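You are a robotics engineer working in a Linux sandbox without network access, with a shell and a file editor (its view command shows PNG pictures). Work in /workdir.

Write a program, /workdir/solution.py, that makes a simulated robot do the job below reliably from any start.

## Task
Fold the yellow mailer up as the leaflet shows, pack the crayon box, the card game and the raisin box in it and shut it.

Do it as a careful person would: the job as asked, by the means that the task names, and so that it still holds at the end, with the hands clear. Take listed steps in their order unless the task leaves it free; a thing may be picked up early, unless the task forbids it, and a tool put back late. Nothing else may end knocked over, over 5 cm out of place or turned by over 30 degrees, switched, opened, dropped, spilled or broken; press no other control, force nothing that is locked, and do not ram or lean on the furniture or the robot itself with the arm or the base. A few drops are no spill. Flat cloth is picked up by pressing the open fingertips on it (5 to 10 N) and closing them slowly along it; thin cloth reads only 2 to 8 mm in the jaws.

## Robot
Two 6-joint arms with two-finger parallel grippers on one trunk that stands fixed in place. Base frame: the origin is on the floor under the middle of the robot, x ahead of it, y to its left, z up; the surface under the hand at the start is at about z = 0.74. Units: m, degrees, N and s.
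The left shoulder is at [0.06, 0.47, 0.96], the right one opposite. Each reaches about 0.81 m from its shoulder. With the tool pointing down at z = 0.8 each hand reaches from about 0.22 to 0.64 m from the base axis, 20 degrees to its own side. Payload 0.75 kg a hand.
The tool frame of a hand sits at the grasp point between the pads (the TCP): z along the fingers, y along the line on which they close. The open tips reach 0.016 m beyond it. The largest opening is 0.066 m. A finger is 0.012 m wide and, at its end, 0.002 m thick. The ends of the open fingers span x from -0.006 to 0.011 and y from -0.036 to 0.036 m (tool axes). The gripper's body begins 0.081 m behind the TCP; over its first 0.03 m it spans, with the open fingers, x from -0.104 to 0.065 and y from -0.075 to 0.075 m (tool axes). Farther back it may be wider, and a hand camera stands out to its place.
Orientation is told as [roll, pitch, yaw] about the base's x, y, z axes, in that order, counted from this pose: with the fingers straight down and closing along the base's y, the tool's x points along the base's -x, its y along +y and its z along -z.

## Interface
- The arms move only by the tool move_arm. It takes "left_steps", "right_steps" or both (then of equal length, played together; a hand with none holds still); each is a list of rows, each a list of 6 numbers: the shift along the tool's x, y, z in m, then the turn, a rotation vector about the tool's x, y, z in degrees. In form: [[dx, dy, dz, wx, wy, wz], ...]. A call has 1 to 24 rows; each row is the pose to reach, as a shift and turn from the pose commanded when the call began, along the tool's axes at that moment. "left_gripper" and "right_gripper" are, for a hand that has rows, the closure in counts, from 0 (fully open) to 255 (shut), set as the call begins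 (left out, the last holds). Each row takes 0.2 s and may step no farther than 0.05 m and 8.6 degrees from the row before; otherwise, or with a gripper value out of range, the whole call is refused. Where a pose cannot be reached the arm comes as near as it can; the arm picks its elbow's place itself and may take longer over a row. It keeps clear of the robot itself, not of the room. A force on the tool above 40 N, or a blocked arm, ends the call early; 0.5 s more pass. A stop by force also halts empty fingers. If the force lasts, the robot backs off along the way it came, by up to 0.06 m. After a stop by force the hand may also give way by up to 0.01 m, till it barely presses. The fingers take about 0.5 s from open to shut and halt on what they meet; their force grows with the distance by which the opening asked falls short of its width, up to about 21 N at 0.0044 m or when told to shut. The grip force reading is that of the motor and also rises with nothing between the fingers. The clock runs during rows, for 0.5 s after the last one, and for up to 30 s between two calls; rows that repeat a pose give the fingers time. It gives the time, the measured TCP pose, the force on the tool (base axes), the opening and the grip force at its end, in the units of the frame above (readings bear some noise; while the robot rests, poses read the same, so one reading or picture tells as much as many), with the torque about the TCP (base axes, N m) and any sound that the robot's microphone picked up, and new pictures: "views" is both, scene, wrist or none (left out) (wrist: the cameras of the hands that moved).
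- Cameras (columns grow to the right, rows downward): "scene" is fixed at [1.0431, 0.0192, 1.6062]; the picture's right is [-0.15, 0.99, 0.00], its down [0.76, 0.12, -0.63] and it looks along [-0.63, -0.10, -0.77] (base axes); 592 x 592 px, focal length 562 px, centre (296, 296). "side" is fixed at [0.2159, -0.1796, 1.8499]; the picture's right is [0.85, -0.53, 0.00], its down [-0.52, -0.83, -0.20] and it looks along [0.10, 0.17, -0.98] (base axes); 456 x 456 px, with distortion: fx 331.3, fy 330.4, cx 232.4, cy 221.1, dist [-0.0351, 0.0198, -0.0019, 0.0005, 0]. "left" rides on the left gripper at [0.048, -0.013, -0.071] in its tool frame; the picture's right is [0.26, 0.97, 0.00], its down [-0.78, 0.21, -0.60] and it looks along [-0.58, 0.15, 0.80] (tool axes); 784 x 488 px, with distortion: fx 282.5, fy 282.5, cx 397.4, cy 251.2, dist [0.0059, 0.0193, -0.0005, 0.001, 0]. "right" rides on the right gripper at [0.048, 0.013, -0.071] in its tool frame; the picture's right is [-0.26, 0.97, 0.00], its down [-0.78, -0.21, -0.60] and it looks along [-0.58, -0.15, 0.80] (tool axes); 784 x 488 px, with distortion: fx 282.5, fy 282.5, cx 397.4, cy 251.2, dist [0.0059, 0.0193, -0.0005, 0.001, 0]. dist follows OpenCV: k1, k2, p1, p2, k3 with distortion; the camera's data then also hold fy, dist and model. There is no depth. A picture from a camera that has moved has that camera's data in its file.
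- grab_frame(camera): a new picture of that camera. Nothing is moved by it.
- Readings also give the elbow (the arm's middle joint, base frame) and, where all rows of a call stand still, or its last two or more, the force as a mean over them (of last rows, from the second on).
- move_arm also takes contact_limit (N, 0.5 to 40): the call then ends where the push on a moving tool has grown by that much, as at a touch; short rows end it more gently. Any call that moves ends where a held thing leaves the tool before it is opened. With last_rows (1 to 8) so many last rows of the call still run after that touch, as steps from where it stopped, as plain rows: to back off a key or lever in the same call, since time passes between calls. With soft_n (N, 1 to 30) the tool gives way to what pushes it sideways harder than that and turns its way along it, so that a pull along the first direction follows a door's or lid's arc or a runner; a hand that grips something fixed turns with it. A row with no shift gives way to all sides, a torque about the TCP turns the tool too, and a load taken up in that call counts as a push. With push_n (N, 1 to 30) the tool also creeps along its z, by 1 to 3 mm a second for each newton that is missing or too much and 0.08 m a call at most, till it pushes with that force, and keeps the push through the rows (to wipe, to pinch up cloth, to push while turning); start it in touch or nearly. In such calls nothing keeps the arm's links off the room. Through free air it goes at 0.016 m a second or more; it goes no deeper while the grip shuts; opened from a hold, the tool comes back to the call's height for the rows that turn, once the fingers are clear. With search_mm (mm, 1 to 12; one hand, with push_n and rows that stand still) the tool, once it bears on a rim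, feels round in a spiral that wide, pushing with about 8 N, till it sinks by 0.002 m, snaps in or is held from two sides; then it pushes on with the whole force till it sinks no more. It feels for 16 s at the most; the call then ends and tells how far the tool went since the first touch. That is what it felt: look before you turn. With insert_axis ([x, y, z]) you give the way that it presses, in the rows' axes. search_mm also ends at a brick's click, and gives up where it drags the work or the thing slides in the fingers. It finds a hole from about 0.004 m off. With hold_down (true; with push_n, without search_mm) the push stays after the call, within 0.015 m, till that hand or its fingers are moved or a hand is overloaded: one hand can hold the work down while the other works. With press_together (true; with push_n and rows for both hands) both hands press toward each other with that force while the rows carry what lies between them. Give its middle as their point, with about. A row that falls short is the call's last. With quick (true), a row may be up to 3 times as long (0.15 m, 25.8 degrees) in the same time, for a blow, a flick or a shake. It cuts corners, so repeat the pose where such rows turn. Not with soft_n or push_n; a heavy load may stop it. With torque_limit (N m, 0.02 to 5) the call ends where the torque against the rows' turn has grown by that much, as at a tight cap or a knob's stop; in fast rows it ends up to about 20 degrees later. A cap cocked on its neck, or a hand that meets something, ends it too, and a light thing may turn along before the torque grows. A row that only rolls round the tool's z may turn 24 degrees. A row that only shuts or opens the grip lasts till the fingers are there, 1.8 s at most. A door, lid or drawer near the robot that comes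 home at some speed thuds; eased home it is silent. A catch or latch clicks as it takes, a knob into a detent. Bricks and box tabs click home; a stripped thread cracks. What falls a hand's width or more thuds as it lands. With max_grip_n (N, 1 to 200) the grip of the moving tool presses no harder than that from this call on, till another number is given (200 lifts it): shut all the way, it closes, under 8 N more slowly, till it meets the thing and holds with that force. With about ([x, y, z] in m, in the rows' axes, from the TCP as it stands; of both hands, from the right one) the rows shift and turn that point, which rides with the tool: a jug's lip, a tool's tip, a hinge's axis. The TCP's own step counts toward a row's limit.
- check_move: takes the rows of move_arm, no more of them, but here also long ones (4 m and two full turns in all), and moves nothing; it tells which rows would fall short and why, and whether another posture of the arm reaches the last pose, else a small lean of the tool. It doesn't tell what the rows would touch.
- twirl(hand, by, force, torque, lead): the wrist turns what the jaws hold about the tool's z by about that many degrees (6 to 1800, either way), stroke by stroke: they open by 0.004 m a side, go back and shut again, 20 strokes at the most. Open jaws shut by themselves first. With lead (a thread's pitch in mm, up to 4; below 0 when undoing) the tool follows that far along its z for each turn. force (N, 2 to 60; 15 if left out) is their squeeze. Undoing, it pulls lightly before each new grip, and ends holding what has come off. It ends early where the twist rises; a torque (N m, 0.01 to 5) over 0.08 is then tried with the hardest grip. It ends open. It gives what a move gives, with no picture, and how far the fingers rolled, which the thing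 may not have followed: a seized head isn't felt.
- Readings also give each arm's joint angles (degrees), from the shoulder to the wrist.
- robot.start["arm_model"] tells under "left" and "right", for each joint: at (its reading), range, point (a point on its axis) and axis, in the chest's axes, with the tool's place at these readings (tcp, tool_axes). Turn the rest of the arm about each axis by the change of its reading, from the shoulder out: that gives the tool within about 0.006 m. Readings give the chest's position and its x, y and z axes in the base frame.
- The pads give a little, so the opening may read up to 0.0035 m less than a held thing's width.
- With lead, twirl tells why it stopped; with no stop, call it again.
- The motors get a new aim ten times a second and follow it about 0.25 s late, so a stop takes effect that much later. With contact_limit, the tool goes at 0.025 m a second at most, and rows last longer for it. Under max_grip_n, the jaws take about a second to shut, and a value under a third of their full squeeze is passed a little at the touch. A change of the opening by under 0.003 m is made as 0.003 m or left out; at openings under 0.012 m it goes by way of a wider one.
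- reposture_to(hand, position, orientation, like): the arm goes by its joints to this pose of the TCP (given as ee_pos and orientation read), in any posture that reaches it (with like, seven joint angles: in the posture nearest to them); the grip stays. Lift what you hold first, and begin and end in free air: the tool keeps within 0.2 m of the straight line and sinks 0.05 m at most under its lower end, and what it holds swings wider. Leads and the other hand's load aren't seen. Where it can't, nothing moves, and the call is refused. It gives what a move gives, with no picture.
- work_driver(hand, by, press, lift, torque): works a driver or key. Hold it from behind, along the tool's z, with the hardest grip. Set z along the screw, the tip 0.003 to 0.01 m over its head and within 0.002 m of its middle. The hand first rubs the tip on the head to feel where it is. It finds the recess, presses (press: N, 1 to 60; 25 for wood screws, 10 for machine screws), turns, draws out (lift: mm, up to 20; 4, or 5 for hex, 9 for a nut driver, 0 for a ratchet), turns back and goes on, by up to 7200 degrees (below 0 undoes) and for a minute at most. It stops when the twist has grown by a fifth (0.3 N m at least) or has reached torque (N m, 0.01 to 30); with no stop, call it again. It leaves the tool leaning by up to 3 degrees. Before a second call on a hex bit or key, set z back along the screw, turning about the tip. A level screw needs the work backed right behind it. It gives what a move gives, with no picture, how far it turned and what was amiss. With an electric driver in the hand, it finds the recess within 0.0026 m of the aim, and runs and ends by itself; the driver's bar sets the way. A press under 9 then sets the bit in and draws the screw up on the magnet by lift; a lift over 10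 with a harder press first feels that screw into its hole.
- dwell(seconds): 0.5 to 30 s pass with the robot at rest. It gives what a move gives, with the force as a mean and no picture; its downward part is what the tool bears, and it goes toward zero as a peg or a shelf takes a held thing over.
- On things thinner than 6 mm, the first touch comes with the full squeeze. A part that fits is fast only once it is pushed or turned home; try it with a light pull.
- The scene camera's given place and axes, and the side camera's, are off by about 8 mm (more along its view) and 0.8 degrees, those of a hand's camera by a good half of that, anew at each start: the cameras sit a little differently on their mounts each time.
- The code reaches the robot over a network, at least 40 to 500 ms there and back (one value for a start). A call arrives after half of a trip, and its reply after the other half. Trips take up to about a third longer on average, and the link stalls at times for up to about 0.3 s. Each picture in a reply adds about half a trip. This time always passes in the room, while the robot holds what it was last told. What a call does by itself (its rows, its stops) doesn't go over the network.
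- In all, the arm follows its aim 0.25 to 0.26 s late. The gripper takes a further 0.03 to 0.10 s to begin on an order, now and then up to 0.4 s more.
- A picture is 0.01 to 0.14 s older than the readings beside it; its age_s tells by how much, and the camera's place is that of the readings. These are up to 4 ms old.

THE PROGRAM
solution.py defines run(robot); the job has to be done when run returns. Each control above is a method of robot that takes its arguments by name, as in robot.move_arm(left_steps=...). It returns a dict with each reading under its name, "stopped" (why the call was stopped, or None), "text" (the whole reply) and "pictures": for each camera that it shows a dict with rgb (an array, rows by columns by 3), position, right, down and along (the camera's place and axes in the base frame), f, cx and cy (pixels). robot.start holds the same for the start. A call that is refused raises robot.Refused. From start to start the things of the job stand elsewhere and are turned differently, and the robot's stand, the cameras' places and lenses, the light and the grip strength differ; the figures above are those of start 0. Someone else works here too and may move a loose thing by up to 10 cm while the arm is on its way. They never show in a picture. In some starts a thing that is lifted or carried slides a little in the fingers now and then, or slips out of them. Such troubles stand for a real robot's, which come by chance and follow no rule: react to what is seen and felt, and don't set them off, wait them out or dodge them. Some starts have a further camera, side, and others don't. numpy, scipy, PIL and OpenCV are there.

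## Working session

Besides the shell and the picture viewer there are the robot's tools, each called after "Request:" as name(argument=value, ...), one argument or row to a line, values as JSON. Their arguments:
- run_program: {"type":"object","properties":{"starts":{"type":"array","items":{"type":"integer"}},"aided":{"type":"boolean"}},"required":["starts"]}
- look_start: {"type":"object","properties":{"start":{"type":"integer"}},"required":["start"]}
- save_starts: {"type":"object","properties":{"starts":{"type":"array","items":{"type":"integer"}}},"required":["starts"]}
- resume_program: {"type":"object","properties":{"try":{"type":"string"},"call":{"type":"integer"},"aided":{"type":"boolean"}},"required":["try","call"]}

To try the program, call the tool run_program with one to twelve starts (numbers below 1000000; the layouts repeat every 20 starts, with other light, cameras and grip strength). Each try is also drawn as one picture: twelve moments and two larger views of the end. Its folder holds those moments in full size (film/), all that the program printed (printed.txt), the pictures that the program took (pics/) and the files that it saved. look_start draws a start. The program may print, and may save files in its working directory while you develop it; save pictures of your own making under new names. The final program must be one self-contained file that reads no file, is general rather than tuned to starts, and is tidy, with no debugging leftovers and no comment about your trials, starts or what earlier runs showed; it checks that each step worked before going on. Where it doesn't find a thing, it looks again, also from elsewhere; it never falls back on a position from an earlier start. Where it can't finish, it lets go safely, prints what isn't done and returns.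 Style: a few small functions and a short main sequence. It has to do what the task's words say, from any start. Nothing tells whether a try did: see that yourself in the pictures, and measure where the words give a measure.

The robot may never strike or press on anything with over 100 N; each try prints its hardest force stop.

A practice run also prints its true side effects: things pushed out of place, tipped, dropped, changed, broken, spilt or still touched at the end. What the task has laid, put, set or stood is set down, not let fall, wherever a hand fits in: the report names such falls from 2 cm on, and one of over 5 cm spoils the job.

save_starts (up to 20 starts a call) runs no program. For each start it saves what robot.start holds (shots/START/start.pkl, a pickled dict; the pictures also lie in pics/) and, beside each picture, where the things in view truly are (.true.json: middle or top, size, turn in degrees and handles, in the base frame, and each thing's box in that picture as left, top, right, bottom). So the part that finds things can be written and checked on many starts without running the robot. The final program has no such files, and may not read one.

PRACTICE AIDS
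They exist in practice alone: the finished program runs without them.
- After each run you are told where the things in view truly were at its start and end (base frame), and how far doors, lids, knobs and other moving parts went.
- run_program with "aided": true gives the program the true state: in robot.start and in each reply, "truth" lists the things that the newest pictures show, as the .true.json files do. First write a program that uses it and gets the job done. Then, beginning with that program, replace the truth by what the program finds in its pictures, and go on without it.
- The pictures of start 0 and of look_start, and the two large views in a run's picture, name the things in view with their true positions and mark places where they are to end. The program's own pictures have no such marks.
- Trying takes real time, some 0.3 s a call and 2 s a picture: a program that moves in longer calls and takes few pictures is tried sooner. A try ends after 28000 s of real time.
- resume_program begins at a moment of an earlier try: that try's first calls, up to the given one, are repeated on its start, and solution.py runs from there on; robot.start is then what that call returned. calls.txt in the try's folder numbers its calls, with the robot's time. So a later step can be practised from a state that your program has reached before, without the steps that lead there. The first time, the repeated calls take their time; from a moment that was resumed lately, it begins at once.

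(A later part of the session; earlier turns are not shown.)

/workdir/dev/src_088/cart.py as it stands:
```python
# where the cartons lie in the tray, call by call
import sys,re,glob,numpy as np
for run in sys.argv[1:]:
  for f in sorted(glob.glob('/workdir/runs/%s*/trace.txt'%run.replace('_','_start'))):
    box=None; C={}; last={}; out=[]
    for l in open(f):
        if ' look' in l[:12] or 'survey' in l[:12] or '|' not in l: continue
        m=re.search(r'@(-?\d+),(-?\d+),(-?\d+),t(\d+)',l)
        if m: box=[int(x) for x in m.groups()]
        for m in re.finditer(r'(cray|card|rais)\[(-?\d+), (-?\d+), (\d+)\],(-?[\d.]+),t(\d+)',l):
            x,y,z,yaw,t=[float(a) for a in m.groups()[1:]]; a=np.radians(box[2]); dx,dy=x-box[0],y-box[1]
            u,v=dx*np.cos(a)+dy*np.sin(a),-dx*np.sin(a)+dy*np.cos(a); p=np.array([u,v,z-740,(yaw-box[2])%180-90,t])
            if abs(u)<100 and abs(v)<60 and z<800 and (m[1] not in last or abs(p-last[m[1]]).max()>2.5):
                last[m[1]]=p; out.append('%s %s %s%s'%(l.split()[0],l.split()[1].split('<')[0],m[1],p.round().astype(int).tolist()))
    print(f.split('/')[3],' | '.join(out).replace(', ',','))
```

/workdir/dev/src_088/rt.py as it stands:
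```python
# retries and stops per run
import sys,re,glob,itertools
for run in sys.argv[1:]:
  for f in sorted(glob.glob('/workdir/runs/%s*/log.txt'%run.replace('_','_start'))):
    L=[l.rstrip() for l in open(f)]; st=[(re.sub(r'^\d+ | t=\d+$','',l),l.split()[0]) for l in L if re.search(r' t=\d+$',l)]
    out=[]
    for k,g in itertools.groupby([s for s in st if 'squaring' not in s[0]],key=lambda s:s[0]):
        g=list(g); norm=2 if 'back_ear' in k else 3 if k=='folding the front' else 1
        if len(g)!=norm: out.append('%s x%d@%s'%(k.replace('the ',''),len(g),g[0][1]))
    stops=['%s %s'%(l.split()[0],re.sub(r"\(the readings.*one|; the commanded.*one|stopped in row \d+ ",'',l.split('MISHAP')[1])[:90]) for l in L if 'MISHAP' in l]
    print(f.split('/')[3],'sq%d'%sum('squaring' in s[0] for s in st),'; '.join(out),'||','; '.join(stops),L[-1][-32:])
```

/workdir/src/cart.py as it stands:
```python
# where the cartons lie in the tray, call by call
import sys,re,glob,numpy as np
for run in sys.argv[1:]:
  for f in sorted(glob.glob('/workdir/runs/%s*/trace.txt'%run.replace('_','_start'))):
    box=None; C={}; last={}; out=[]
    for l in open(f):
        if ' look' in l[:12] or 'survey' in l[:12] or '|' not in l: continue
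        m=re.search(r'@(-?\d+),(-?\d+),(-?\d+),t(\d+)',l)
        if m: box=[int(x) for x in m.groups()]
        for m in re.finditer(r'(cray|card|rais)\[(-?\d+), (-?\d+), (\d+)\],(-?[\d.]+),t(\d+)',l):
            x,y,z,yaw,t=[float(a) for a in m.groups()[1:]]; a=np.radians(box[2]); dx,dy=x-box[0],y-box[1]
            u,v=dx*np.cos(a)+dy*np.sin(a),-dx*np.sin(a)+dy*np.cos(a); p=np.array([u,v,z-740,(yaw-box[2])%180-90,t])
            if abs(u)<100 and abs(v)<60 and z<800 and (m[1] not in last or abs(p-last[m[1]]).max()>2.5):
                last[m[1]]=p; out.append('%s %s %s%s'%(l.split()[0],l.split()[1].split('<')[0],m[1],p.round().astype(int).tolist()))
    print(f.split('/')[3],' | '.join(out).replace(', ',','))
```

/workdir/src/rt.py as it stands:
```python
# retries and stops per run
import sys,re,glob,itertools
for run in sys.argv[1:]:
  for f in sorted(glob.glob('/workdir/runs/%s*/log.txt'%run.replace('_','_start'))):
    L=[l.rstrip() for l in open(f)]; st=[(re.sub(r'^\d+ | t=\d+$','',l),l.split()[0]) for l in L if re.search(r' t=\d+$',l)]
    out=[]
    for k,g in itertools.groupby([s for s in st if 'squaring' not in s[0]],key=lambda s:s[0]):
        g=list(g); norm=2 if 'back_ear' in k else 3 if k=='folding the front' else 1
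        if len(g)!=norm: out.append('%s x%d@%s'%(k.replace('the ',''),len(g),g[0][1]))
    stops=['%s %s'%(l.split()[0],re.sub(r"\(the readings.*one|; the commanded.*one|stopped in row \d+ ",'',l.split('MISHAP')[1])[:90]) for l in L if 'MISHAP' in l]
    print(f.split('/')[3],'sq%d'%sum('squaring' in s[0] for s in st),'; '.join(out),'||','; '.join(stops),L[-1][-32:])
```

Request:
run_program(
  starts=[50,51,54,55,56,57,43,61],
  aided=true,
)

```text
start 50: the program ran to its end; ended at 1972 s after 650 calls; force stops 0; side effects: none; picture: runs/088_start50/film.png
truly, at the start (base frame, m): yellow mailer middle [0.251, -0.051, 0.741], turned -72.0 degrees; crayon box middle [0.493, 0.281, 0.748], turned 102.0 degrees; yellow mailer inside top [0.255, -0.05, 0.743], turned -72.0 degrees; card game middle [0.475, -0.212, 0.749], turned -38.0 degrees; raisin box middle [0.387, -0.406, 0.749], turned -136.0 degrees; yellow mailer left back ear middle [0.298, 0.09, 0.741], turned to 0.0 degrees (shut 90.0, open 0.0); yellow mailer right inner wall middle [0.313, -0.243, 0.741], turned to 0.0 degrees (shut 90.0, open 0.0); yellow mailer left outer wall middle [0.211, 0.074, 0.741], turned to -0.0 degrees (shut 90.0, open 0.0); yellow mailer right wall top middle [0.302, -0.21, 0.741], turned to 0.0 degrees (shut 90.0, open 0.0); yellow mailer back wall middle [0.336, -0.023, 0.741], turned to -0.0 degrees (shut 90.0, open 0.0); yellow mailer right outer wall middle [0.291, -0.176, 0.741], turned to -0.0 degrees (shut 90.0, open 0.0); yellow mailer left wall top middle [0.2, 0.108, 0.741], turned to 0.0 degrees (shut 90.0, open 0.0); yellow mailer right back ear middle [0.371, -0.138, 0.741], turned to 0.0 degrees (shut 90.0, open 0.0); yellow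 mailer left lid wing middle [0.385, 0.109, 0.741], turned to 0.0 degrees (shut 90.0, open 0.0); yellow mailer left inner wall middle [0.189, 0.141, 0.741], turned to 0.0 degrees (shut 90.0, open 0.0); yellow mailer lid middle [0.419, 0.003, 0.741], turned to -0.0 degrees (shut 90.0, open 0.0)
truly, at the end (base frame, m): yellow mailer middle [0.41, 0.008, 0.741], turned -88.0 degrees; yellow mailer left wall top middle [0.406, 0.103, 0.807], turned to 80.5 degrees (shut 90.0, open 0.0); yellow mailer right wall top middle [0.413, -0.087, 0.807], turned to 83.0 degrees (shut 90.0, open 0.0); yellow mailer left outer wall middle [0.406, 0.106, 0.774], turned to 89.6 degrees (shut 90.0, open 0.0); yellow mailer left inner wall middle [0.406, 0.099, 0.776], turned to 98.8 degrees (shut 90.0, open 0.0); yellow mailer left lid wing middle [0.408, 0.092, 0.78], turned to 97.5 degrees (shut 90.0, open 0.0); yellow mailer right outer wall middle [0.413, -0.091, 0.774], turned to 89.6 degrees (shut 90.0, open 0.0); yellow mailer right inner wall middle [0.413, -0.083, 0.775], turned to 96.3 degrees (shut 90.0, open 0.0); yellow mailer right lid wing middle [0.413, -0.076, 0.78], turned to 97.0 degrees (shut 90.0, open 0.0); yellow mailer lid middle [0.41, 0.008, 0.804], turned to 91.2 degrees (shut 90.0, open 0.0); yellow mailer front wall middle [0.353, 0.006, 0.774], turned to 89.2 degrees (shut 90.0, open 0.0); yellow mailer tuck flap middle [0.356, 0.006, 0.773], turned to 88.4 degrees (shut 90.0, open 0.0); yellow mailer back wall middle [0.465, 0.01, 0.774], turned to 91.2 degrees (shut 90.0, open 0.0)
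truly, parts that move: yellow mailer left back ear turns from 90 (shut) to 0 (open) degrees: 0 at the start, 0 to 163.1 on the way, 89.5 at the end; yellow mailer right inner wall turns from 90 (shut) to 0 (open) degrees: 0 at the start, 0 to 106.2 on the way, 96.3 at the end; yellow mailer left outer wall turns from 90 (shut) to 0 (open) degrees: -0 at the start, -0 to 90.4 on the way, 89.6 at the end; yellow mailer right wall top turns from 90 (shut) to 0 (open) degrees: 0 at the start, -4.1 to 110.8 on the way, 83 at the end; yellow mailer back wall turns from 90 (shut) to 0 (open) degrees: -0 at the start, -0.1 to 91.2 on the way, 91.2 at the end; yellow mailer right outer wall turns from 90 (shut) to 0 (open) degrees: -0 at the start, -1.1 to 90.4 on the way, 89.6 at the end; yellow mailer left wall top turns from 90 (shut) to 0 (open) degrees: 0 at the start, -5.4 to 104.5 on the way, 80.5 at the end; yellow mailer right back ear turns from 90 (shut) to 0 (open) degrees: 0 at the start, 0 to 161.9 on the way, 89.5 at the end
The mailer is folded, packed and shut.

start 51: the program ran to its end; ended at 1628 s after 626 calls; force stops 0; side effects: none; picture: runs/088_start51/film.png
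truly, at the start (base frame, m): yellow mailer middle [0.254, -0.016, 0.741], turned -112.0 degrees; crayon box middle [0.417, 0.402, 0.748], turned 21.0 degrees; yellow mailer inside top [0.258, -0.017, 0.743], turned -112.0 degrees; card game middle [0.294, -0.364, 0.749], turned -20.0 degrees; raisin box middle [0.453, -0.304, 0.749], turned 40.0 degrees; yellow mailer left outer wall middle [0.302, 0.106, 0.741], turned to -0.0 degrees (shut 90.0, open 0.0); yellow mailer left wall top middle [0.315, 0.139, 0.741], turned to 0.0 degrees (shut 90.0, open 0.0); yellow mailer left back ear middle [0.38, 0.064, 0.741], turned to 0.0 degrees (shut 90.0, open 0.0); yellow mailer left inner wall middle [0.328, 0.172, 0.741], turned to 0.0 degrees (shut 90.0, open 0.0); yellow mailer left front ear middle [0.217, 0.128, 0.741], turned to -0.0 degrees (shut 90.0, open 0.0); yellow mailer right back ear middle [0.291, -0.16, 0.741], turned to 0.0 degrees (shut 90.0, open 0.0); yellow mailer right lid wing middle [0.377, -0.184, 0.741], turned to 0.0 degrees (shut 90.0, open 0.0); yellow mailer left lid wing middle [0.459, 0.022, 0.741], turned to 0.0 degrees (shut 90.0, open 0.0); yellow mailer back wall middle [0.337, -0.049, 0.741], turned to -0.0 degrees (shut 90.0, open 0.0); yellow mailer right outer wall middle [0.206, -0.137, 0.741], turned to -0.0 degrees (shut 90.0, open 0.0); yellow mailer right wall top middle [0.192, -0.171, 0.741], turned to 0.0 degrees (shut 90.0, open 0.0)
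truly, at the end (base frame, m): yellow mailer middle [0.419, 0.002, 0.741], turned -88.0 degrees; yellow mailer left wall top middle [0.415, 0.098, 0.807], turned to 80.6 degrees (shut 90.0, open 0.0); yellow mailer right wall top middle [0.422, -0.093, 0.807], turned to 84.2 degrees (shut 90.0, open 0.0); yellow mailer left outer wall middle [0.415, 0.101, 0.774], turned to 89.6 degrees (shut 90.0, open 0.0); yellow mailer left inner wall middle [0.415, 0.094, 0.776], turned to 98.7 degrees (shut 90.0, open 0.0); yellow mailer left lid wing middle [0.417, 0.086, 0.78], turned to 97.6 degrees (shut 90.0, open 0.0); yellow mailer right outer wall middle [0.423, -0.096, 0.774], turned to 89.6 degrees (shut 90.0, open 0.0); yellow mailer right inner wall middle [0.422, -0.089, 0.775], turned to 95.1 degrees (shut 90.0, open 0.0); yellow mailer right lid wing middle [0.423, -0.082, 0.78], turned to 96.3 degrees (shut 90.0, open 0.0); yellow mailer lid middle [0.419, 0.002, 0.804], turned to 91.3 degrees (shut 90.0, open 0.0); yellow mailer front wall middle [0.362, 0.0, 0.774], turned to 89.3 degrees (shut 90.0, open 0.0); yellow mailer tuck flap middle [0.365, 0.0, 0.773], turned to 88.3 degrees (shut 90.0, open 0.0); yellow mailer back wall middle [0.475, 0.005, 0.774], turned to 91.1 degrees (shut 90.0, open 0.0)
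truly, parts that move: yellow mailer left outer wall turns from 90 (shut) to 0 (open) degrees: -0 at the start, -0 to 90.4 on the way, 89.6 at the end; yellow mailer left wall top turns from 90 (shut) to 0 (open) degrees: 0 at the start, -5.9 to 110.9 on the way, 80.6 at the end; yellow mailer left back ear turns from 90 (shut) to 0 (open) degrees: 0 at the start, 0 to 161.4 on the way, 89.5 at the end; yellow mailer left inner wall turns from 90 (shut) to 0 (open) degrees: 0 at the start, 0 to 105.3 on the way, 98.7 at the end; yellow mailer left front ear turns from 90 (shut) to 0 (open) degrees: -0 at the start, -53.3 to 154.3 on the way, 89.5 at the end; yellow mailer right back ear turns from 90 (shut) to 0 (open) degrees: 0 at the start, -0.1 to 166.7 on the way, 89.5 at the end; yellow mailer right lid wing turns from 90 (shut) to 0 (open) degrees: 0 at the start, 0 to 160.7 on the way, 96.3 at the end; yellow mailer left lid wing turns from 90 (shut) to 0 (open) degrees: 0 at the start, 0 to 162.7 on the way, 97.6 at the end
The mailer is folded, packed and shut.

start 54: the program ran to its end; ended at 1801 s after 660 calls; force stops 0; side effects: none; picture: runs/088_start54/film.png
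truly, at the start (base frame, m): yellow mailer middle [0.286, -0.207, 0.741], turned -104.0 degrees; crayon box middle [0.478, 0.149, 0.748], turned -173.0 degrees; yellow mailer inside top [0.289, -0.208, 0.743], turned -104.0 degrees; card game middle [0.238, -0.524, 0.749], turned 126.0 degrees; raisin box middle [0.453, -0.454, 0.749], turned -52.0 degrees; yellow mailer left wall top middle [0.327, -0.046, 0.741], turned to 0.0 degrees (shut 90.0, open 0.0); yellow mailer left inner wall middle [0.336, -0.012, 0.741], turned to 0.0 degrees (shut 90.0, open 0.0); yellow mailer left outer wall middle [0.318, -0.08, 0.741], turned to -0.0 degrees (shut 90.0, open 0.0); yellow mailer left front ear middle [0.231, -0.069, 0.741], turned to -0.0 degrees (shut 90.0, open 0.0); yellow mailer left back ear middle [0.4, -0.113, 0.741], turned to 0.0 degrees (shut 90.0, open 0.0); yellow mailer right lid wing middle [0.429, -0.359, 0.741], turned to 0.0 degrees (shut 90.0, open 0.0); yellow mailer right back ear middle [0.341, -0.345, 0.741], turned to 0.0 degrees (shut 90.0, open 0.0); yellow mailer front wall middle [0.2, -0.185, 0.741], turned to 0.0 degrees (shut 90.0, open 0.0); yellow mailer back wall middle [0.372, -0.23, 0.741], turned to -0.0 degrees (shut 90.0, open 0.0); yellow mailer right wall top middle [0.244, -0.369, 0.741], turned to 0.0 degrees (shut 90.0, open 0.0); yellow mailer right inner wall middle [0.235, -0.403, 0.741], turned to 0.0 degrees (shut 90.0, open 0.0)
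truly, at the end (base frame, m): yellow mailer middle [0.419, 0.002, 0.741], turned -87.0 degrees; yellow mailer left wall top middle [0.413, 0.098, 0.807], turned to 80.8 degrees (shut 90.0, open 0.0); yellow mailer right wall top middle [0.424, -0.093, 0.807], turned to 83.7 degrees (shut 90.0, open 0.0); yellow mailer left outer wall middle [0.413, 0.101, 0.774], turned to 89.6 degrees (shut 90.0, open 0.0); yellow mailer left inner wall middle [0.413, 0.094, 0.776], turned to 98.4 degrees (shut 90.0, open 0.0); yellow mailer left lid wing middle [0.415, 0.086, 0.78], turned to 98.0 degrees (shut 90.0, open 0.0); yellow mailer right outer wall middle [0.424, -0.096, 0.774], turned to 89.6 degrees (shut 90.0, open 0.0); yellow mailer right inner wall middle [0.424, -0.089, 0.775], turned to 95.6 degrees (shut 90.0, open 0.0); yellow mailer right lid wing middle [0.425, -0.082, 0.78], turned to 96.4 degrees (shut 90.0, open 0.0); yellow mailer lid middle [0.419, 0.002, 0.804], turned to 91.2 degrees (shut 90.0, open 0.0); yellow mailer front wall middle [0.362, -0.001, 0.774], turned to 89.2 degrees (shut 90.0, open 0.0); yellow mailer tuck flap middle [0.365, -0.001, 0.773], turned to 88.4 degrees (shut 90.0, open 0.0); yellow mailer back wall middle [0.474, 0.006, 0.774], turned to 91.2 degrees (shut 90.0, open 0.0)
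truly, parts that move: yellow mailer left wall top turns from 90 (shut) to 0 (open) degrees: 0 at the start, -7.8 to 106.4 on the way, 80.8 at the end; yellow mailer left inner wall turns from 90 (shut) to 0 (open) degrees: 0 at the start, 0 to 109.3 on the way, 98.4 at the end; yellow mailer left outer wall turns from 90 (shut) to 0 (open) degrees: -0 at the start, -0 to 90.4 on the way, 89.6 at the end; yellow mailer left front ear turns from 90 (shut) to 0 (open) degrees: -0 at the start, -39 to 154.8 on the way, 89.5 at the end; yellow mailer left back ear turns from 90 (shut) to 0 (open) degrees: 0 at the start, 0 to 166 on the way, 89.5 at the end; yellow mailer right lid wing turns from 90 (shut) to 0 (open) degrees: 0 at the start, 0 to 160.8 on the way, 96.4 at the end; yellow mailer right back ear turns from 90 (shut) to 0 (open) degrees: 0 at the start, 0 to 159.8 on the way, 89.5 at the end; yellow mailer front wall turns from 90 (shut) to 0 (open) degrees: 0 at the start, 0 to 149.6 on the way, 89.2 at the end
The mailer is folded, packed and shut.

start 55: the program ran to its end; ended at 1730 s after 650 calls; force stops 0; side effects: none; picture: runs/088_start55/film.png
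truly, at the start (base frame, m): yellow mailer middle [0.358, 0.079, 0.741], turned -105.0 degrees; crayon box middle [0.355, 0.44, 0.748], turned 179.0 degrees; yellow mailer inside top [0.362, 0.078, 0.743], turned -105.0 degrees; card game middle [0.525, -0.183, 0.749], turned 63.0 degrees; raisin box middle [0.428, -0.269, 0.749], turned 51.0 degrees; yellow mailer right inner wall middle [0.306, -0.116, 0.741], turned to 0.0 degrees (shut 90.0, open 0.0); yellow mailer right wall top middle [0.315, -0.082, 0.741], turned to 0.0 degrees (shut 90.0, open 0.0); yellow mailer right outer wall middle [0.325, -0.048, 0.741], turned to -0.0 degrees (shut 90.0, open 0.0); yellow mailer right back ear middle [0.412, -0.06, 0.741], turned to 0.0 degrees (shut 90.0, open 0.0); yellow mailer right front ear middle [0.243, -0.014, 0.741], turned to -0.0 degrees (shut 90.0, open 0.0); yellow mailer left outer wall middle [0.392, 0.206, 0.741], turned to -0.0 degrees (shut 90.0, open 0.0); yellow mailer left front ear middle [0.305, 0.218, 0.741], turned to -0.0 degrees (shut 90.0, open 0.0); yellow mailer left wall top middle [0.402, 0.24, 0.741], turned to 0.0 degrees (shut 90.0, open 0.0); yellow mailer left inner wall middle [0.411, 0.274, 0.741], turned to 0.0 degrees (shut 90.0, open 0.0); yellow mailer right lid wing middle [0.5, -0.074, 0.741], turned to 0.0 degrees (shut 90.0, open 0.0); yellow mailer left back ear middle [0.474, 0.172, 0.741], turned to 0.0 degrees (shut 90.0, open 0.0)
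truly, at the end (base frame, m): yellow mailer middle [0.404, 0.006, 0.741], turned -90.0 degrees; yellow mailer left wall top middle [0.404, 0.101, 0.807], turned to 80.8 degrees (shut 90.0, open 0.0); yellow mailer right wall top middle [0.404, -0.089, 0.807], turned to 84.3 degrees (shut 90.0, open 0.0); yellow mailer left outer wall middle [0.404, 0.105, 0.774], turned to 89.6 degrees (shut 90.0, open 0.0); yellow mailer left inner wall middle [0.404, 0.097, 0.776], turned to 98.5 degrees (shut 90.0, open 0.0); yellow mailer left lid wing middle [0.406, 0.092, 0.78], turned to 93.1 degrees (shut 90.0, open 0.0); yellow mailer right outer wall middle [0.404, -0.093, 0.774], turned to 89.6 degrees (shut 90.0, open 0.0); yellow mailer right inner wall middle [0.404, -0.085, 0.775], turned to 95.1 degrees (shut 90.0, open 0.0); yellow mailer right lid wing middle [0.405, -0.078, 0.78], turned to 97.7 degrees (shut 90.0, open 0.0); yellow mailer lid middle [0.404, 0.006, 0.804], turned to 91.3 degrees (shut 90.0, open 0.0); yellow mailer front wall middle [0.347, 0.006, 0.774], turned to 89.2 degrees (shut 90.0, open 0.0); yellow mailer tuck flap middle [0.35, 0.006, 0.773], turned to 88.4 degrees (shut 90.0, open 0.0); yellow mailer back wall middle [0.46, 0.006, 0.774], turned to 91.2 degrees (shut 90.0, open 0.0)
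truly, parts that move: yellow mailer right inner wall turns from 90 (shut) to 0 (open) degrees: 0 at the start, 0 to 107.6 on the way, 95.1 at the end; yellow mailer right wall top turns from 90 (shut) to 0 (open) degrees: 0 at the start, -4.4 to 110.2 on the way, 84.3 at the end; yellow mailer right outer wall turns from 90 (shut) to 0 (open) degrees: -0 at the start, -0.4 to 90.4 on the way, 89.6 at the end; yellow mailer right back ear turns from 90 (shut) to 0 (open) degrees: 0 at the start, 0 to 164.5 on the way, 89.5 at the end; yellow mailer right front ear turns from 90 (shut) to 0 (open) degrees: -0 at the start, -40.7 to 154.5 on the way, 89.5 at the end; yellow mailer left outer wall turns from 90 (shut) to 0 (open) degrees: -0 at the start, -0 to 90.4 on the way, 89.6 at the end; yellow mailer left front ear turns from 90 (shut) to 0 (open) degrees: -0 at the start, -40.6 to 153.8 on the way, 89.5 at the end; yellow mailer left wall top turns from 90 (shut) to 0 (open) degrees: 0 at the start, -4 to 106.8 on the way, 80.8 at the end
clearing the card game away: stopped in row 3 (right hand): the held thing left the tool; the commanded pose is now the measured one
The mailer is folded, packed and shut.

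start 56: the program ran to its end; ended at 1944 s after 673 calls; force stops 0; side effects: none; picture: runs/088_start56/film.png
truly, at the start (base frame, m): yellow mailer middle [0.35, 0.145, 0.741], turned 146.0 degrees; crayon box middle [0.357, 0.363, 0.748], turned -25.0 degrees; yellow mailer inside top [0.348, 0.142, 0.743], turned 146.0 degrees; card game middle [0.551, -0.341, 0.749], turned -67.0 degrees; raisin box middle [0.368, -0.368, 0.749], turned 21.0 degrees; yellow mailer left lid wing middle [0.344, -0.064, 0.741], turned to 0.0 degrees (shut 90.0, open 0.0); yellow mailer front wall middle [0.4, 0.219, 0.741], turned to 0.0 degrees (shut 90.0, open 0.0); yellow mailer left back ear middle [0.401, 0.005, 0.741], turned to 0.0 degrees (shut 90.0, open 0.0); yellow mailer lid middle [0.252, -0.002, 0.741], turned to -0.0 degrees (shut 90.0, open 0.0); yellow mailer tuck flap middle [0.206, -0.072, 0.741], turned to -0.0 degrees (shut 90.0, open 0.0); yellow mailer right front ear middle [0.299, 0.284, 0.741], turned to -0.0 degrees (shut 90.0, open 0.0); yellow mailer right outer wall middle [0.241, 0.218, 0.741], turned to -0.0 degrees (shut 90.0, open 0.0); yellow mailer left front ear middle [0.499, 0.151, 0.741], turned to -0.0 degrees (shut 90.0, open 0.0); yellow mailer back wall middle [0.301, 0.071, 0.741], turned to -0.0 degrees (shut 90.0, open 0.0); yellow mailer left outer wall middle [0.459, 0.072, 0.741], turned to -0.0 degrees (shut 90.0, open 0.0); yellow mailer right wall top middle [0.211, 0.238, 0.741], turned to -0.0 degrees (shut 90.0, open 0.0)
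truly, at the end (base frame, m): yellow mailer middle [0.41, 0.004, 0.741], turned -89.0 degrees; yellow mailer left wall top middle [0.408, 0.099, 0.807], turned to 80.9 degrees (shut 90.0, open 0.0); yellow mailer right wall top middle [0.412, -0.091, 0.807], turned to 82.5 degrees (shut 90.0, open 0.0); yellow mailer left outer wall middle [0.408, 0.102, 0.774], turned to 89.6 degrees (shut 90.0, open 0.0); yellow mailer left inner wall middle [0.408, 0.095, 0.776], turned to 98.4 degrees (shut 90.0, open 0.0); yellow mailer left lid wing middle [0.409, 0.088, 0.78], turned to 97.4 degrees (shut 90.0, open 0.0); yellow mailer right outer wall middle [0.412, -0.095, 0.774], turned to 89.6 degrees (shut 90.0, open 0.0); yellow mailer right inner wall middle [0.412, -0.088, 0.775], turned to 96.8 degrees (shut 90.0, open 0.0); yellow mailer right lid wing middle [0.413, -0.08, 0.78], turned to 96.5 degrees (shut 90.0, open 0.0); yellow mailer lid middle [0.41, 0.004, 0.804], turned to 91.2 degrees (shut 90.0, open 0.0); yellow mailer front wall middle [0.353, 0.002, 0.774], turned to 89.2 degrees (shut 90.0, open 0.0); yellow mailer tuck flap middle [0.356, 0.003, 0.773], turned to 88.4 degrees (shut 90.0, open 0.0); yellow mailer back wall middle [0.466, 0.005, 0.774], turned to 91.2 degrees (shut 90.0, open 0.0)
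truly, parts that move: yellow mailer left lid wing turns from 90 (shut) to 0 (open) degrees: 0 at the start, 0 to 162.5 on the way, 97.4 at the end; yellow mailer front wall turns from 90 (shut) to 0 (open) degrees: 0 at the start, 0 to 152.6 on the way, 89.2 at the end; yellow mailer left back ear turns from 90 (shut) to 0 (open) degrees: 0 at the start, 0 to 165 on the way, 89.5 at the end; yellow mailer lid turns from 90 (shut) to 0 (open) degrees: -0 at the start, -4.4 to 91.3 on the way, 91.2 at the end; yellow mailer tuck flap turns from 90 (shut) to 0 (open) degrees: -0 at the start, -0.4 to 115.3 on the way, 88.4 at the end; yellow mailer right front ear turns from 90 (shut) to 0 (open) degrees: -0 at the start, -50.6 to 154.8 on the way, 89.5 at the end; yellow mailer right outer wall turns from 90 (shut) to 0 (open) degrees: -0 at the start, -0.9 to 90.4 on the way, 89.6 at the end; yellow mailer left front ear turns from 90 (shut) to 0 (open) degrees: -0 at the start, -50.6 to 153.2 on the way, 89.5 at the end
The mailer is folded, packed and shut.

start 57: the program ran to its end; ended at 1764 s after 707 calls; force stops 1, the hardest at 40 N; side effects: none; picture: runs/088_start57/film.png
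truly, at the start (base frame, m): yellow mailer middle [0.31, 0.07, 0.741], turned -109.0 degrees; crayon box middle [0.268, 0.429, 0.748], turned 149.0 degrees; yellow mailer inside top [0.314, 0.069, 0.743], turned -109.0 degrees; card game middle [0.309, -0.238, 0.749], turned 167.0 degrees; raisin box middle [0.447, -0.254, 0.749], turned -57.0 degrees; yellow mailer left outer wall middle [0.352, 0.194, 0.741], turned to -0.0 degrees (shut 90.0, open 0.0); yellow mailer left wall top middle [0.364, 0.228, 0.741], turned to 0.0 degrees (shut 90.0, open 0.0); yellow mailer left inner wall middle [0.375, 0.262, 0.741], turned to 0.0 degrees (shut 90.0, open 0.0); yellow mailer left back ear middle [0.432, 0.156, 0.741], turned to 0.0 degrees (shut 90.0, open 0.0); yellow mailer left front ear middle [0.266, 0.212, 0.741], turned to -0.0 degrees (shut 90.0, open 0.0); yellow mailer back wall middle [0.395, 0.041, 0.741], turned to -0.0 degrees (shut 90.0, open 0.0); yellow mailer right inner wall middle [0.246, -0.121, 0.741], turned to 0.0 degrees (shut 90.0, open 0.0); yellow mailer right wall top middle [0.257, -0.088, 0.741], turned to 0.0 degrees (shut 90.0, open 0.0); yellow mailer left lid wing middle [0.513, 0.119, 0.741], turned to 0.0 degrees (shut 90.0, open 0.0); yellow mailer front wall middle [0.226, 0.098, 0.741], turned to 0.0 degrees (shut 90.0, open 0.0); yellow mailer right outer wall middle [0.268, -0.054, 0.741], turned to -0.0 degrees (shut 90.0, open 0.0)
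truly, at the end (base frame, m): yellow mailer middle [0.41, 0.0, 0.741], turned -89.0 degrees; yellow mailer right wall top middle [0.412, -0.095, 0.807], turned to 84.0 degrees (shut 90.0, open 0.0); yellow mailer left wall top middle [0.408, 0.095, 0.807], turned to 80.6 degrees (shut 90.0, open 0.0); yellow mailer right outer wall middle [0.412, -0.099, 0.774], turned to 89.6 degrees (shut 90.0, open 0.0); yellow mailer left outer wall middle [0.408, 0.098, 0.774], turned to 89.6 degrees (shut 90.0, open 0.0); yellow mailer right inner wall middle [0.412, -0.091, 0.775], turned to 95.3 degrees (shut 90.0, open 0.0); yellow mailer right lid wing middle [0.412, -0.083, 0.78], turned to 98.9 degrees (shut 90.0, open 0.0); yellow mailer left inner wall middle [0.408, 0.091, 0.776], turned to 98.7 degrees (shut 90.0, open 0.0); yellow mailer left lid wing middle [0.41, 0.084, 0.78], turned to 97.9 degrees (shut 90.0, open 0.0); yellow mailer lid middle [0.41, 0.0, 0.804], turned to 91.2 degrees (shut 90.0, open 0.0); yellow mailer front wall middle [0.353, -0.001, 0.774], turned to 89.2 degrees (shut 90.0, open 0.0); yellow mailer tuck flap middle [0.356, -0.001, 0.773], turned to 88.4 degrees (shut 90.0, open 0.0); yellow mailer back wall middle [0.466, 0.001, 0.774], turned to 91.2 degrees (shut 90.0, open 0.0)
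truly, parts that move: yellow mailer left outer wall turns from 90 (shut) to 0 (open) degrees: -0 at the start, -0 to 90.4 on the way, 89.6 at the end; yellow mailer left wall top turns from 90 (shut) to 0 (open) degrees: 0 at the start, -3.7 to 111.9 on the way, 80.6 at the end; yellow mailer left inner wall turns from 90 (shut) to 0 (open) degrees: 0 at the start, 0 to 108.3 on the way, 98.7 at the end; yellow mailer left back ear turns from 90 (shut) to 0 (open) degrees: 0 at the start, 0 to 165.5 on the way, 89.5 at the end; yellow mailer left front ear turns from 90 (shut) to 0 (open) degrees: -0 at the start, -55.7 to 154 on the way, 89.5 at the end; yellow mailer back wall turns from 90 (shut) to 0 (open) degrees: -0 at the start, -0 to 91.2 on the way, 91.2 at the end; yellow mailer right inner wall turns from 90 (shut) to 0 (open) degrees: 0 at the start, 0 to 109.1 on the way, 95.3 at the end; yellow mailer right wall top turns from 90 (shut) to 0 (open) degrees: 0 at the start, -4.9 to 107 on the way, 84 at the end
folding the front: stopped in row 6 (left hand): the force on the tool passed its limit at 40 N (the readings are from after the stop); the commanded pose is now the measured one
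The mailer is folded, packed and shut.

start 43: the program ran to its end; ended at 1803 s after 647 calls; force stops 0; side effects: none; picture: runs/088_start43/film.png
truly, at the start (base frame, m): yellow mailer middle [0.31, -0.009, 0.741], turned -100.0 degrees; crayon box middle [0.559, 0.247, 0.748], turned -109.0 degrees; yellow mailer inside top [0.314, -0.009, 0.743], turned -100.0 degrees; card game middle [0.413, -0.28, 0.749], turned 49.0 degrees; raisin box middle [0.525, -0.274, 0.749], turned -29.0 degrees; yellow mailer left outer wall middle [0.332, 0.121, 0.741], turned to -0.0 degrees (shut 90.0, open 0.0); yellow mailer left wall top middle [0.338, 0.156, 0.741], turned to 0.0 degrees (shut 90.0, open 0.0); yellow mailer left back ear middle [0.417, 0.095, 0.741], turned to 0.0 degrees (shut 90.0, open 0.0); yellow mailer left inner wall middle [0.344, 0.191, 0.741], turned to 0.0 degrees (shut 90.0, open 0.0); yellow mailer left front ear middle [0.244, 0.124, 0.741], turned to -0.0 degrees (shut 90.0, open 0.0); yellow mailer back wall middle [0.398, -0.023, 0.741], turned to -0.0 degrees (shut 90.0, open 0.0); yellow mailer front wall middle [0.223, 0.006, 0.741], turned to 0.0 degrees (shut 90.0, open 0.0); yellow mailer left lid wing middle [0.503, 0.072, 0.741], turned to 0.0 degrees (shut 90.0, open 0.0); yellow mailer lid middle [0.484, -0.038, 0.741], turned to -0.0 degrees (shut 90.0, open 0.0); yellow mailer right inner wall middle [0.277, -0.208, 0.741], turned to 0.0 degrees (shut 90.0, open 0.0); yellow mailer right outer wall middle [0.289, -0.138, 0.741], turned to -0.0 degrees (shut 90.0, open 0.0)
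truly, at the end (base frame, m): yellow mailer middle [0.412, -0.003, 0.741], turned -89.0 degrees; yellow mailer right wall top middle [0.413, -0.098, 0.807], turned to 82.5 degrees (shut 90.0, open 0.0); yellow mailer left wall top middle [0.411, 0.093, 0.807], turned to 81.1 degrees (shut 90.0, open 0.0); yellow mailer right outer wall middle [0.413, -0.101, 0.774], turned to 89.6 degrees (shut 90.0, open 0.0); yellow mailer left outer wall middle [0.411, 0.096, 0.774], turned to 89.6 degrees (shut 90.0, open 0.0); yellow mailer right inner wall middle [0.413, -0.094, 0.775], turned to 96.8 degrees (shut 90.0, open 0.0); yellow mailer left inner wall middle [0.411, 0.089, 0.776], turned to 98.2 degrees (shut 90.0, open 0.0); yellow mailer right lid wing middle [0.414, -0.086, 0.78], turned to 98.4 degrees (shut 90.0, open 0.0); yellow mailer left lid wing middle [0.412, 0.081, 0.78], turned to 97.8 degrees (shut 90.0, open 0.0); yellow mailer lid middle [0.412, -0.003, 0.804], turned to 91.4 degrees (shut 90.0, open 0.0); yellow mailer front wall middle [0.355, -0.003, 0.774], turned to 89.4 degrees (shut 90.0, open 0.0); yellow mailer tuck flap middle [0.358, -0.003, 0.773], turned to 88.2 degrees (shut 90.0, open 0.0); yellow mailer back wall middle [0.468, -0.002, 0.774], turned to 91.0 degrees (shut 90.0, open 0.0)
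truly, parts that move: yellow mailer left outer wall turns from 90 (shut) to 0 (open) degrees: -0 at the start, -0 to 90.4 on the way, 89.6 at the end; yellow mailer left wall top turns from 90 (shut) to 0 (open) degrees: 0 at the start, -4 to 105.7 on the way, 81.1 at the end; yellow mailer left back ear turns from 90 (shut) to 0 (open) degrees: 0 at the start, 0 to 162.3 on the way, 89.5 at the end; yellow mailer left inner wall turns from 90 (shut) to 0 (open) degrees: 0 at the start, 0 to 110 on the way, 98.2 at the end; yellow mailer left front ear turns from 90 (shut) to 0 (open) degrees: -0 at the start, -51.8 to 153.5 on the way, 89.5 at the end; yellow mailer back wall turns from 90 (shut) to 0 (open) degrees: -0 at the start, -0 to 91.2 on the way, 91 at the end; yellow mailer front wall turns from 90 (shut) to 0 (open) degrees: 0 at the start, 0 to 152.9 on the way, 89.4 at the end; yellow mailer left lid wing turns from 90 (shut) to 0 (open) degrees: 0 at the start, 0 to 163.1 on the way, 97.8 at the end
The mailer is folded, packed and shut.

start 61: the program ran to its end; ended at 1855 s after 651 calls; force stops 0; side effects: none; picture: runs/088_start61/film.png
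truly, at the start (base frame, m): yellow mailer middle [0.297, -0.001, 0.741], turned -112.0 degrees; crayon box middle [0.231, 0.279, 0.748], turned 15.0 degrees; yellow mailer inside top [0.301, -0.003, 0.743], turned -112.0 degrees; card game middle [0.225, -0.329, 0.749], turned -58.0 degrees; raisin box middle [0.421, -0.37, 0.749], turned 61.0 degrees; yellow mailer left outer wall middle [0.347, 0.12, 0.741], turned to -0.0 degrees (shut 90.0, open 0.0); yellow mailer left wall top middle [0.361, 0.153, 0.741], turned to 0.0 degrees (shut 90.0, open 0.0); yellow mailer left back ear middle [0.424, 0.077, 0.741], turned to 0.0 degrees (shut 90.0, open 0.0); yellow mailer left front ear middle [0.262, 0.143, 0.741], turned to -0.0 degrees (shut 90.0, open 0.0); yellow mailer left inner wall middle [0.374, 0.186, 0.741], turned to 0.0 degrees (shut 90.0, open 0.0); yellow mailer back wall middle [0.38, -0.035, 0.741], turned to -0.0 degrees (shut 90.0, open 0.0); yellow mailer right back ear middle [0.333, -0.146, 0.741], turned to 0.0 degrees (shut 90.0, open 0.0); yellow mailer right lid wing middle [0.419, -0.171, 0.741], turned to 0.0 degrees (shut 90.0, open 0.0); yellow mailer front wall middle [0.215, 0.032, 0.741], turned to 0.0 degrees (shut 90.0, open 0.0); yellow mailer left lid wing middle [0.503, 0.035, 0.741], turned to 0.0 degrees (shut 90.0, open 0.0); yellow mailer right inner wall middle [0.221, -0.188, 0.741], turned to 0.0 degrees (shut 90.0, open 0.0)
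truly, at the end (base frame, m): yellow mailer middle [0.398, -0.008, 0.741], turned -91.0 degrees; yellow mailer right wall top middle [0.397, -0.103, 0.807], turned to 84.9 degrees (shut 90.0, open 0.0); yellow mailer left wall top middle [0.4, 0.087, 0.807], turned to 81.1 degrees (shut 90.0, open 0.0); yellow mailer right outer wall middle [0.397, -0.107, 0.774], turned to 89.6 degrees (shut 90.0, open 0.0); yellow mailer right inner wall middle [0.397, -0.1, 0.775], turned to 94.5 degrees (shut 90.0, open 0.0); yellow mailer right lid wing middle [0.398, -0.092, 0.78], turned to 97.3 degrees (shut 90.0, open 0.0); yellow mailer left outer wall middle [0.4, 0.09, 0.774], turned to 89.6 degrees (shut 90.0, open 0.0); yellow mailer left inner wall middle [0.4, 0.083, 0.776], turned to 98.2 degrees (shut 90.0, open 0.0); yellow mailer left lid wing middle [0.401, 0.075, 0.781], turned to 99.6 degrees (shut 90.0, open 0.0); yellow mailer lid middle [0.399, -0.008, 0.804], turned to 91.2 degrees (shut 90.0, open 0.0); yellow mailer front wall middle [0.341, -0.007, 0.774], turned to 89.2 degrees (shut 90.0, open 0.0); yellow mailer tuck flap middle [0.344, -0.007, 0.773], turned to 88.4 degrees (shut 90.0, open 0.0); yellow mailer back wall middle [0.454, -0.009, 0.774], turned to 91.2 degrees (shut 90.0, open 0.0)
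truly, parts that move: yellow mailer left outer wall turns from 90 (shut) to 0 (open) degrees: -0 at the start, -0 to 90.4 on the way, 89.6 at the end; yellow mailer left wall top turns from 90 (shut) to 0 (open) degrees: 0 at the start, -6.7 to 110.3 on the way, 81.1 at the end; yellow mailer left back ear turns from 90 (shut) to 0 (open) degrees: 0 at the start, 0 to 162.5 on the way, 89.5 at the end; yellow mailer left front ear turns from 90 (shut) to 0 (open) degrees: -0 at the start, -40.9 to 153.6 on the way, 89.5 at the end; yellow mailer left inner wall turns from 90 (shut) to 0 (open) degrees: 0 at the start, 0 to 108.8 on the way, 98.2 at the end; yellow mailer back wall turns from 90 (shut) to 0 (open) degrees: -0 at the start, -0 to 91.2 on the way, 91.2 at the end; yellow mailer right back ear turns from 90 (shut) to 0 (open) degrees: 0 at the start, 0 to 166.1 on the way, 89.5 at the end; yellow mailer right lid wing turns from 90 (shut) to 0 (open) degrees: 0 at the start, 0 to 162.3 on the way, 97.3 at the end
packing the raisin box: stopped in row 3 (right hand): the held thing left the tool; the commanded pose is now the measured one
The mailer is folded, packed and shut.
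```

```bash
cd /workdir; python src/rt.py 088; python src/cart.py 088; src/mk; wc solution.py; python -c "import ast;ast.parse(open('solution.py').read())"; cat src/mk
```

```text
088_start43 sq1 sliding blank x2@13 ||  647 end t=1802 real=2410 cpu=81
088_start50 sq2 sliding blank x2@13 ||  650 end t=1969 real=2645 cpu=79
088_start51 sq2 sliding blank x2@13 ||  626 end t=1628 real=2277 cpu=77
088_start54 sq2 sliding blank x2@26; folding right front_ear x2@162 ||  660 end t=1800 real=2438 cpu=81
088_start55 sq0 clearing card game away x2@13; sliding blank x2@41 || 19  (right hand): the held thing left the tool ['park', 'carry', 'pick_up', '_hmove'] 650 end t=1729 real=2348 cpu=80
088_start56 sq2 sliding blank x6@13 ||  673 end t=1943 real=2666 cpu=82
088_start57 sq3 sliding blank x2@26; folding right front_ear x2@174; folding front x4@214 || 273  (left hand): the force on the tool passed its limit at 40 N  ['fold_front', '_hmove', 'mo 707 end t=1764 real=2422 cpu=87
088_start61 sq1 sliding blank x2@13; packing raisin box x2@520 || 526  (right hand): the held thing left the tool ['pack', 'carry', 'pick_up', '_hmove'] 651 end t=1854 real=2516 cpu=80
088_start43 504 deliver:4 cray[-33,2,29,0,1] | 505 set_down:2 cray[-31,9,15,1,1] | 506 set_down:3 cray[-31,9,11,1,0] | 524 deliver:4 card[35,2,28,0,1] | 525 set_down:2 card[33,12,13,-1,1] | 545 deliver:4 rais[34,2,46,0,0] | 546 set_down:2 rais[33,11,30,0,0] | 562 crease_tuck:9 cray[-31,4,12,1,1] | 562 crease_tuck:9 card[34,8,13,-1,1] | 562 crease_tuck:9 rais[34,7,31,0,1] | 617 crease_wing:18 card[33,11,12,0,0] | 637 press_on:4 card[35,8,12,-1,0]
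088_start50 491 deliver:4 cray[-36,4,26,1,1] | 492 set_down:2 cray[-33,9,12,1,0] | 512 deliver:4 card[34,6,26,0,0] | 513 set_down:2 card[34,13,12,0,0] | 532 deliver:4 rais[34,3,45,1,1] | 533 set_down:2 rais[34,13,30,0,0] | 549 crease_tuck:9 cray[-33,5,13,0,2] | 549 crease_tuck:9 card[34,9,14,-1,2] | 549 crease_tuck:9 rais[34,8,32,-1,2] | 643 press_on:4 cray[-33,2,11,0,0]
088_start51 480 deliver:4 cray[-34,5,28,0,0] | 481 set_down:2 cray[-34,8,12,0,0] | 501 deliver:4 card[34,5,27,0,1] | 502 set_down:2 card[34,13,12,0,0] | 521 deliver:4 rais[34,3,45,0,1] | 522 set_down:2 rais[33,11,30,0,1] | 538 crease_tuck:9 cray[-34,6,12,0,1] | 538 crease_tuck:9 card[33,9,13,0,1] | 538 crease_tuck:9 rais[33,6,31,0,1] | 616 press_on:4 cray[-32,3,11,0,0] | 616 press_on:4 card[35,6,12,0,0]
088_start54 512 deliver:4 cray[-33,3,28,0,0] | 513 set_down:2 cray[-35,10,12,0,1] | 533 deliver:4 card[34,4,32,-1,0] | 534 set_down:2 card[32,11,15,-1,0] | 535 set_down:3 card[32,11,12,-1,0] | 554 deliver:4 rais[34,2,47,0,0] | 555 set_down:2 rais[33,11,31,0,0] | 571 crease_tuck:9 cray[-35,5,13,0,1] | 571 crease_tuck:9 card[32,8,13,-1,1] | 571 crease_tuck:9 rais[33,7,31,-1,1] | 650 press_on:4 cray[-35,2,11,0,0]
088_start55 499 deliver:4 cray[-34,8,28,0,1] | 500 set_down:2 cray[-34,8,12,1,0] | 522 deliver:4 card[34,4,28,0,1] | 523 set_down:2 card[34,11,12,-1,0] | 545 deliver:4 rais[35,3,46,-1,0] | 546 set_down:2 rais[35,12,30,-1,0] | 562 crease_tuck:9 cray[-34,4,13,1,1] | 562 crease_tuck:9 card[33,8,13,-1,1] | 562 crease_tuck:9 rais[34,8,31,0,1]
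088_start56 513 deliver:4 cray[-35,4,26,1,1] | 514 set_down:2 cray[-33,9,12,1,1] | 535 deliver:4 card[33,6,29,0,1] | 536 set_down:2 card[33,13,12,0,0] | 555 deliver:4 rais[33,6,45,0,1] | 556 set_down:2 rais[31,15,30,0,0] | 572 crease_tuck:9 cray[-34,3,14,0,2] | 572 crease_tuck:9 card[32,7,15,-1,2] | 572 crease_tuck:9 rais[30,7,33,-1,2] | 576 crease_tuck:12 cray[-34,2,11,0,0] | 576 crease_tuck:12 card[32,7,12,-1,0] | 576 crease_tuck:12 rais[30,8,30,0,0] | 592 crease_wing:15 cray[-34,1,14,0,2] | 595 crease_wing:15 cray[-34,2,11,0,0] | 633 crease_wing:15 cray[-34,1,14,1,2] | 637 crease_wing:15 cray[-34,2,11,1,0] | 662 press_on:4 card[32,4,12,-1,0] | 662 press_on:4 rais[30,5,30,-1,0] | 663 press_on:4 cray[-34,-1,11,0,0]
088_start57 548 deliver:4 cray[-35,4,29,0,1] | 549 set_down:2 cray[-31,8,12,0,1] | 568 deliver:4 card[34,5,24,-1,1] | 569 set_down:2 card[33,13,12,0,0] | 589 deliver:4 rais[34,4,45,0,1] | 590 set_down:2 rais[33,12,30,0,0] | 606 crease_tuck:9 cray[-31,5,12,0,0] | 606 crease_tuck:9 card[33,8,12,-1,0] | 606 crease_tuck:9 rais[33,7,30,0,0] | 667 crease_wing:15 card[33,9,15,0,2] | 667 crease_wing:15 rais[33,6,33,1,2] | 670 crease_wing:15 card[33,8,12,0,0] | 670 crease_wing:15 rais[33,6,30,1,0] | 697 press_on:4 cray[-31,1,11,0,0] | 698 press_on:4 card[34,5,12,-1,0]
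088_start61 478 deliver:4 cray[-35,0,27,0,1] | 479 set_down:2 cray[-33,10,11,0,0] | 509 deliver:4 card[37,3,29,-1,1] | 510 set_down:2 card[34,12,15,-1,1] | 511 set_down:3 card[34,12,12,-1,0] | 545 deliver:4 rais[35,1,42,-1,1] | 546 set_down:2 rais[32,8,30,-1,0] | 562 crease_tuck:9 cray[-34,4,12,1,1] | 562 crease_tuck:9 card[33,10,13,0,1] | 562 crease_tuck:9 rais[31,4,31,0,1] | 639 press_on:4 cray[-33,2,11,1,0] | 639 press_on:4 card[34,6,12,-1,0] | 639 press_on:4 rais[33,0,30,0,0]
 1799  9449 77206 solution.py
#!/bin/bash
# mk            -> final program;  mk dbg [exp.py] -> with debugging shim
cd /workdir/src; if [ -z "$1" ]; then cat p?_*.py; else cat p?_*.py clear.py shim.py $2; fi > ../solution.py; python -m py_compile ../solution.py; rm -rf ../__pycache__
```

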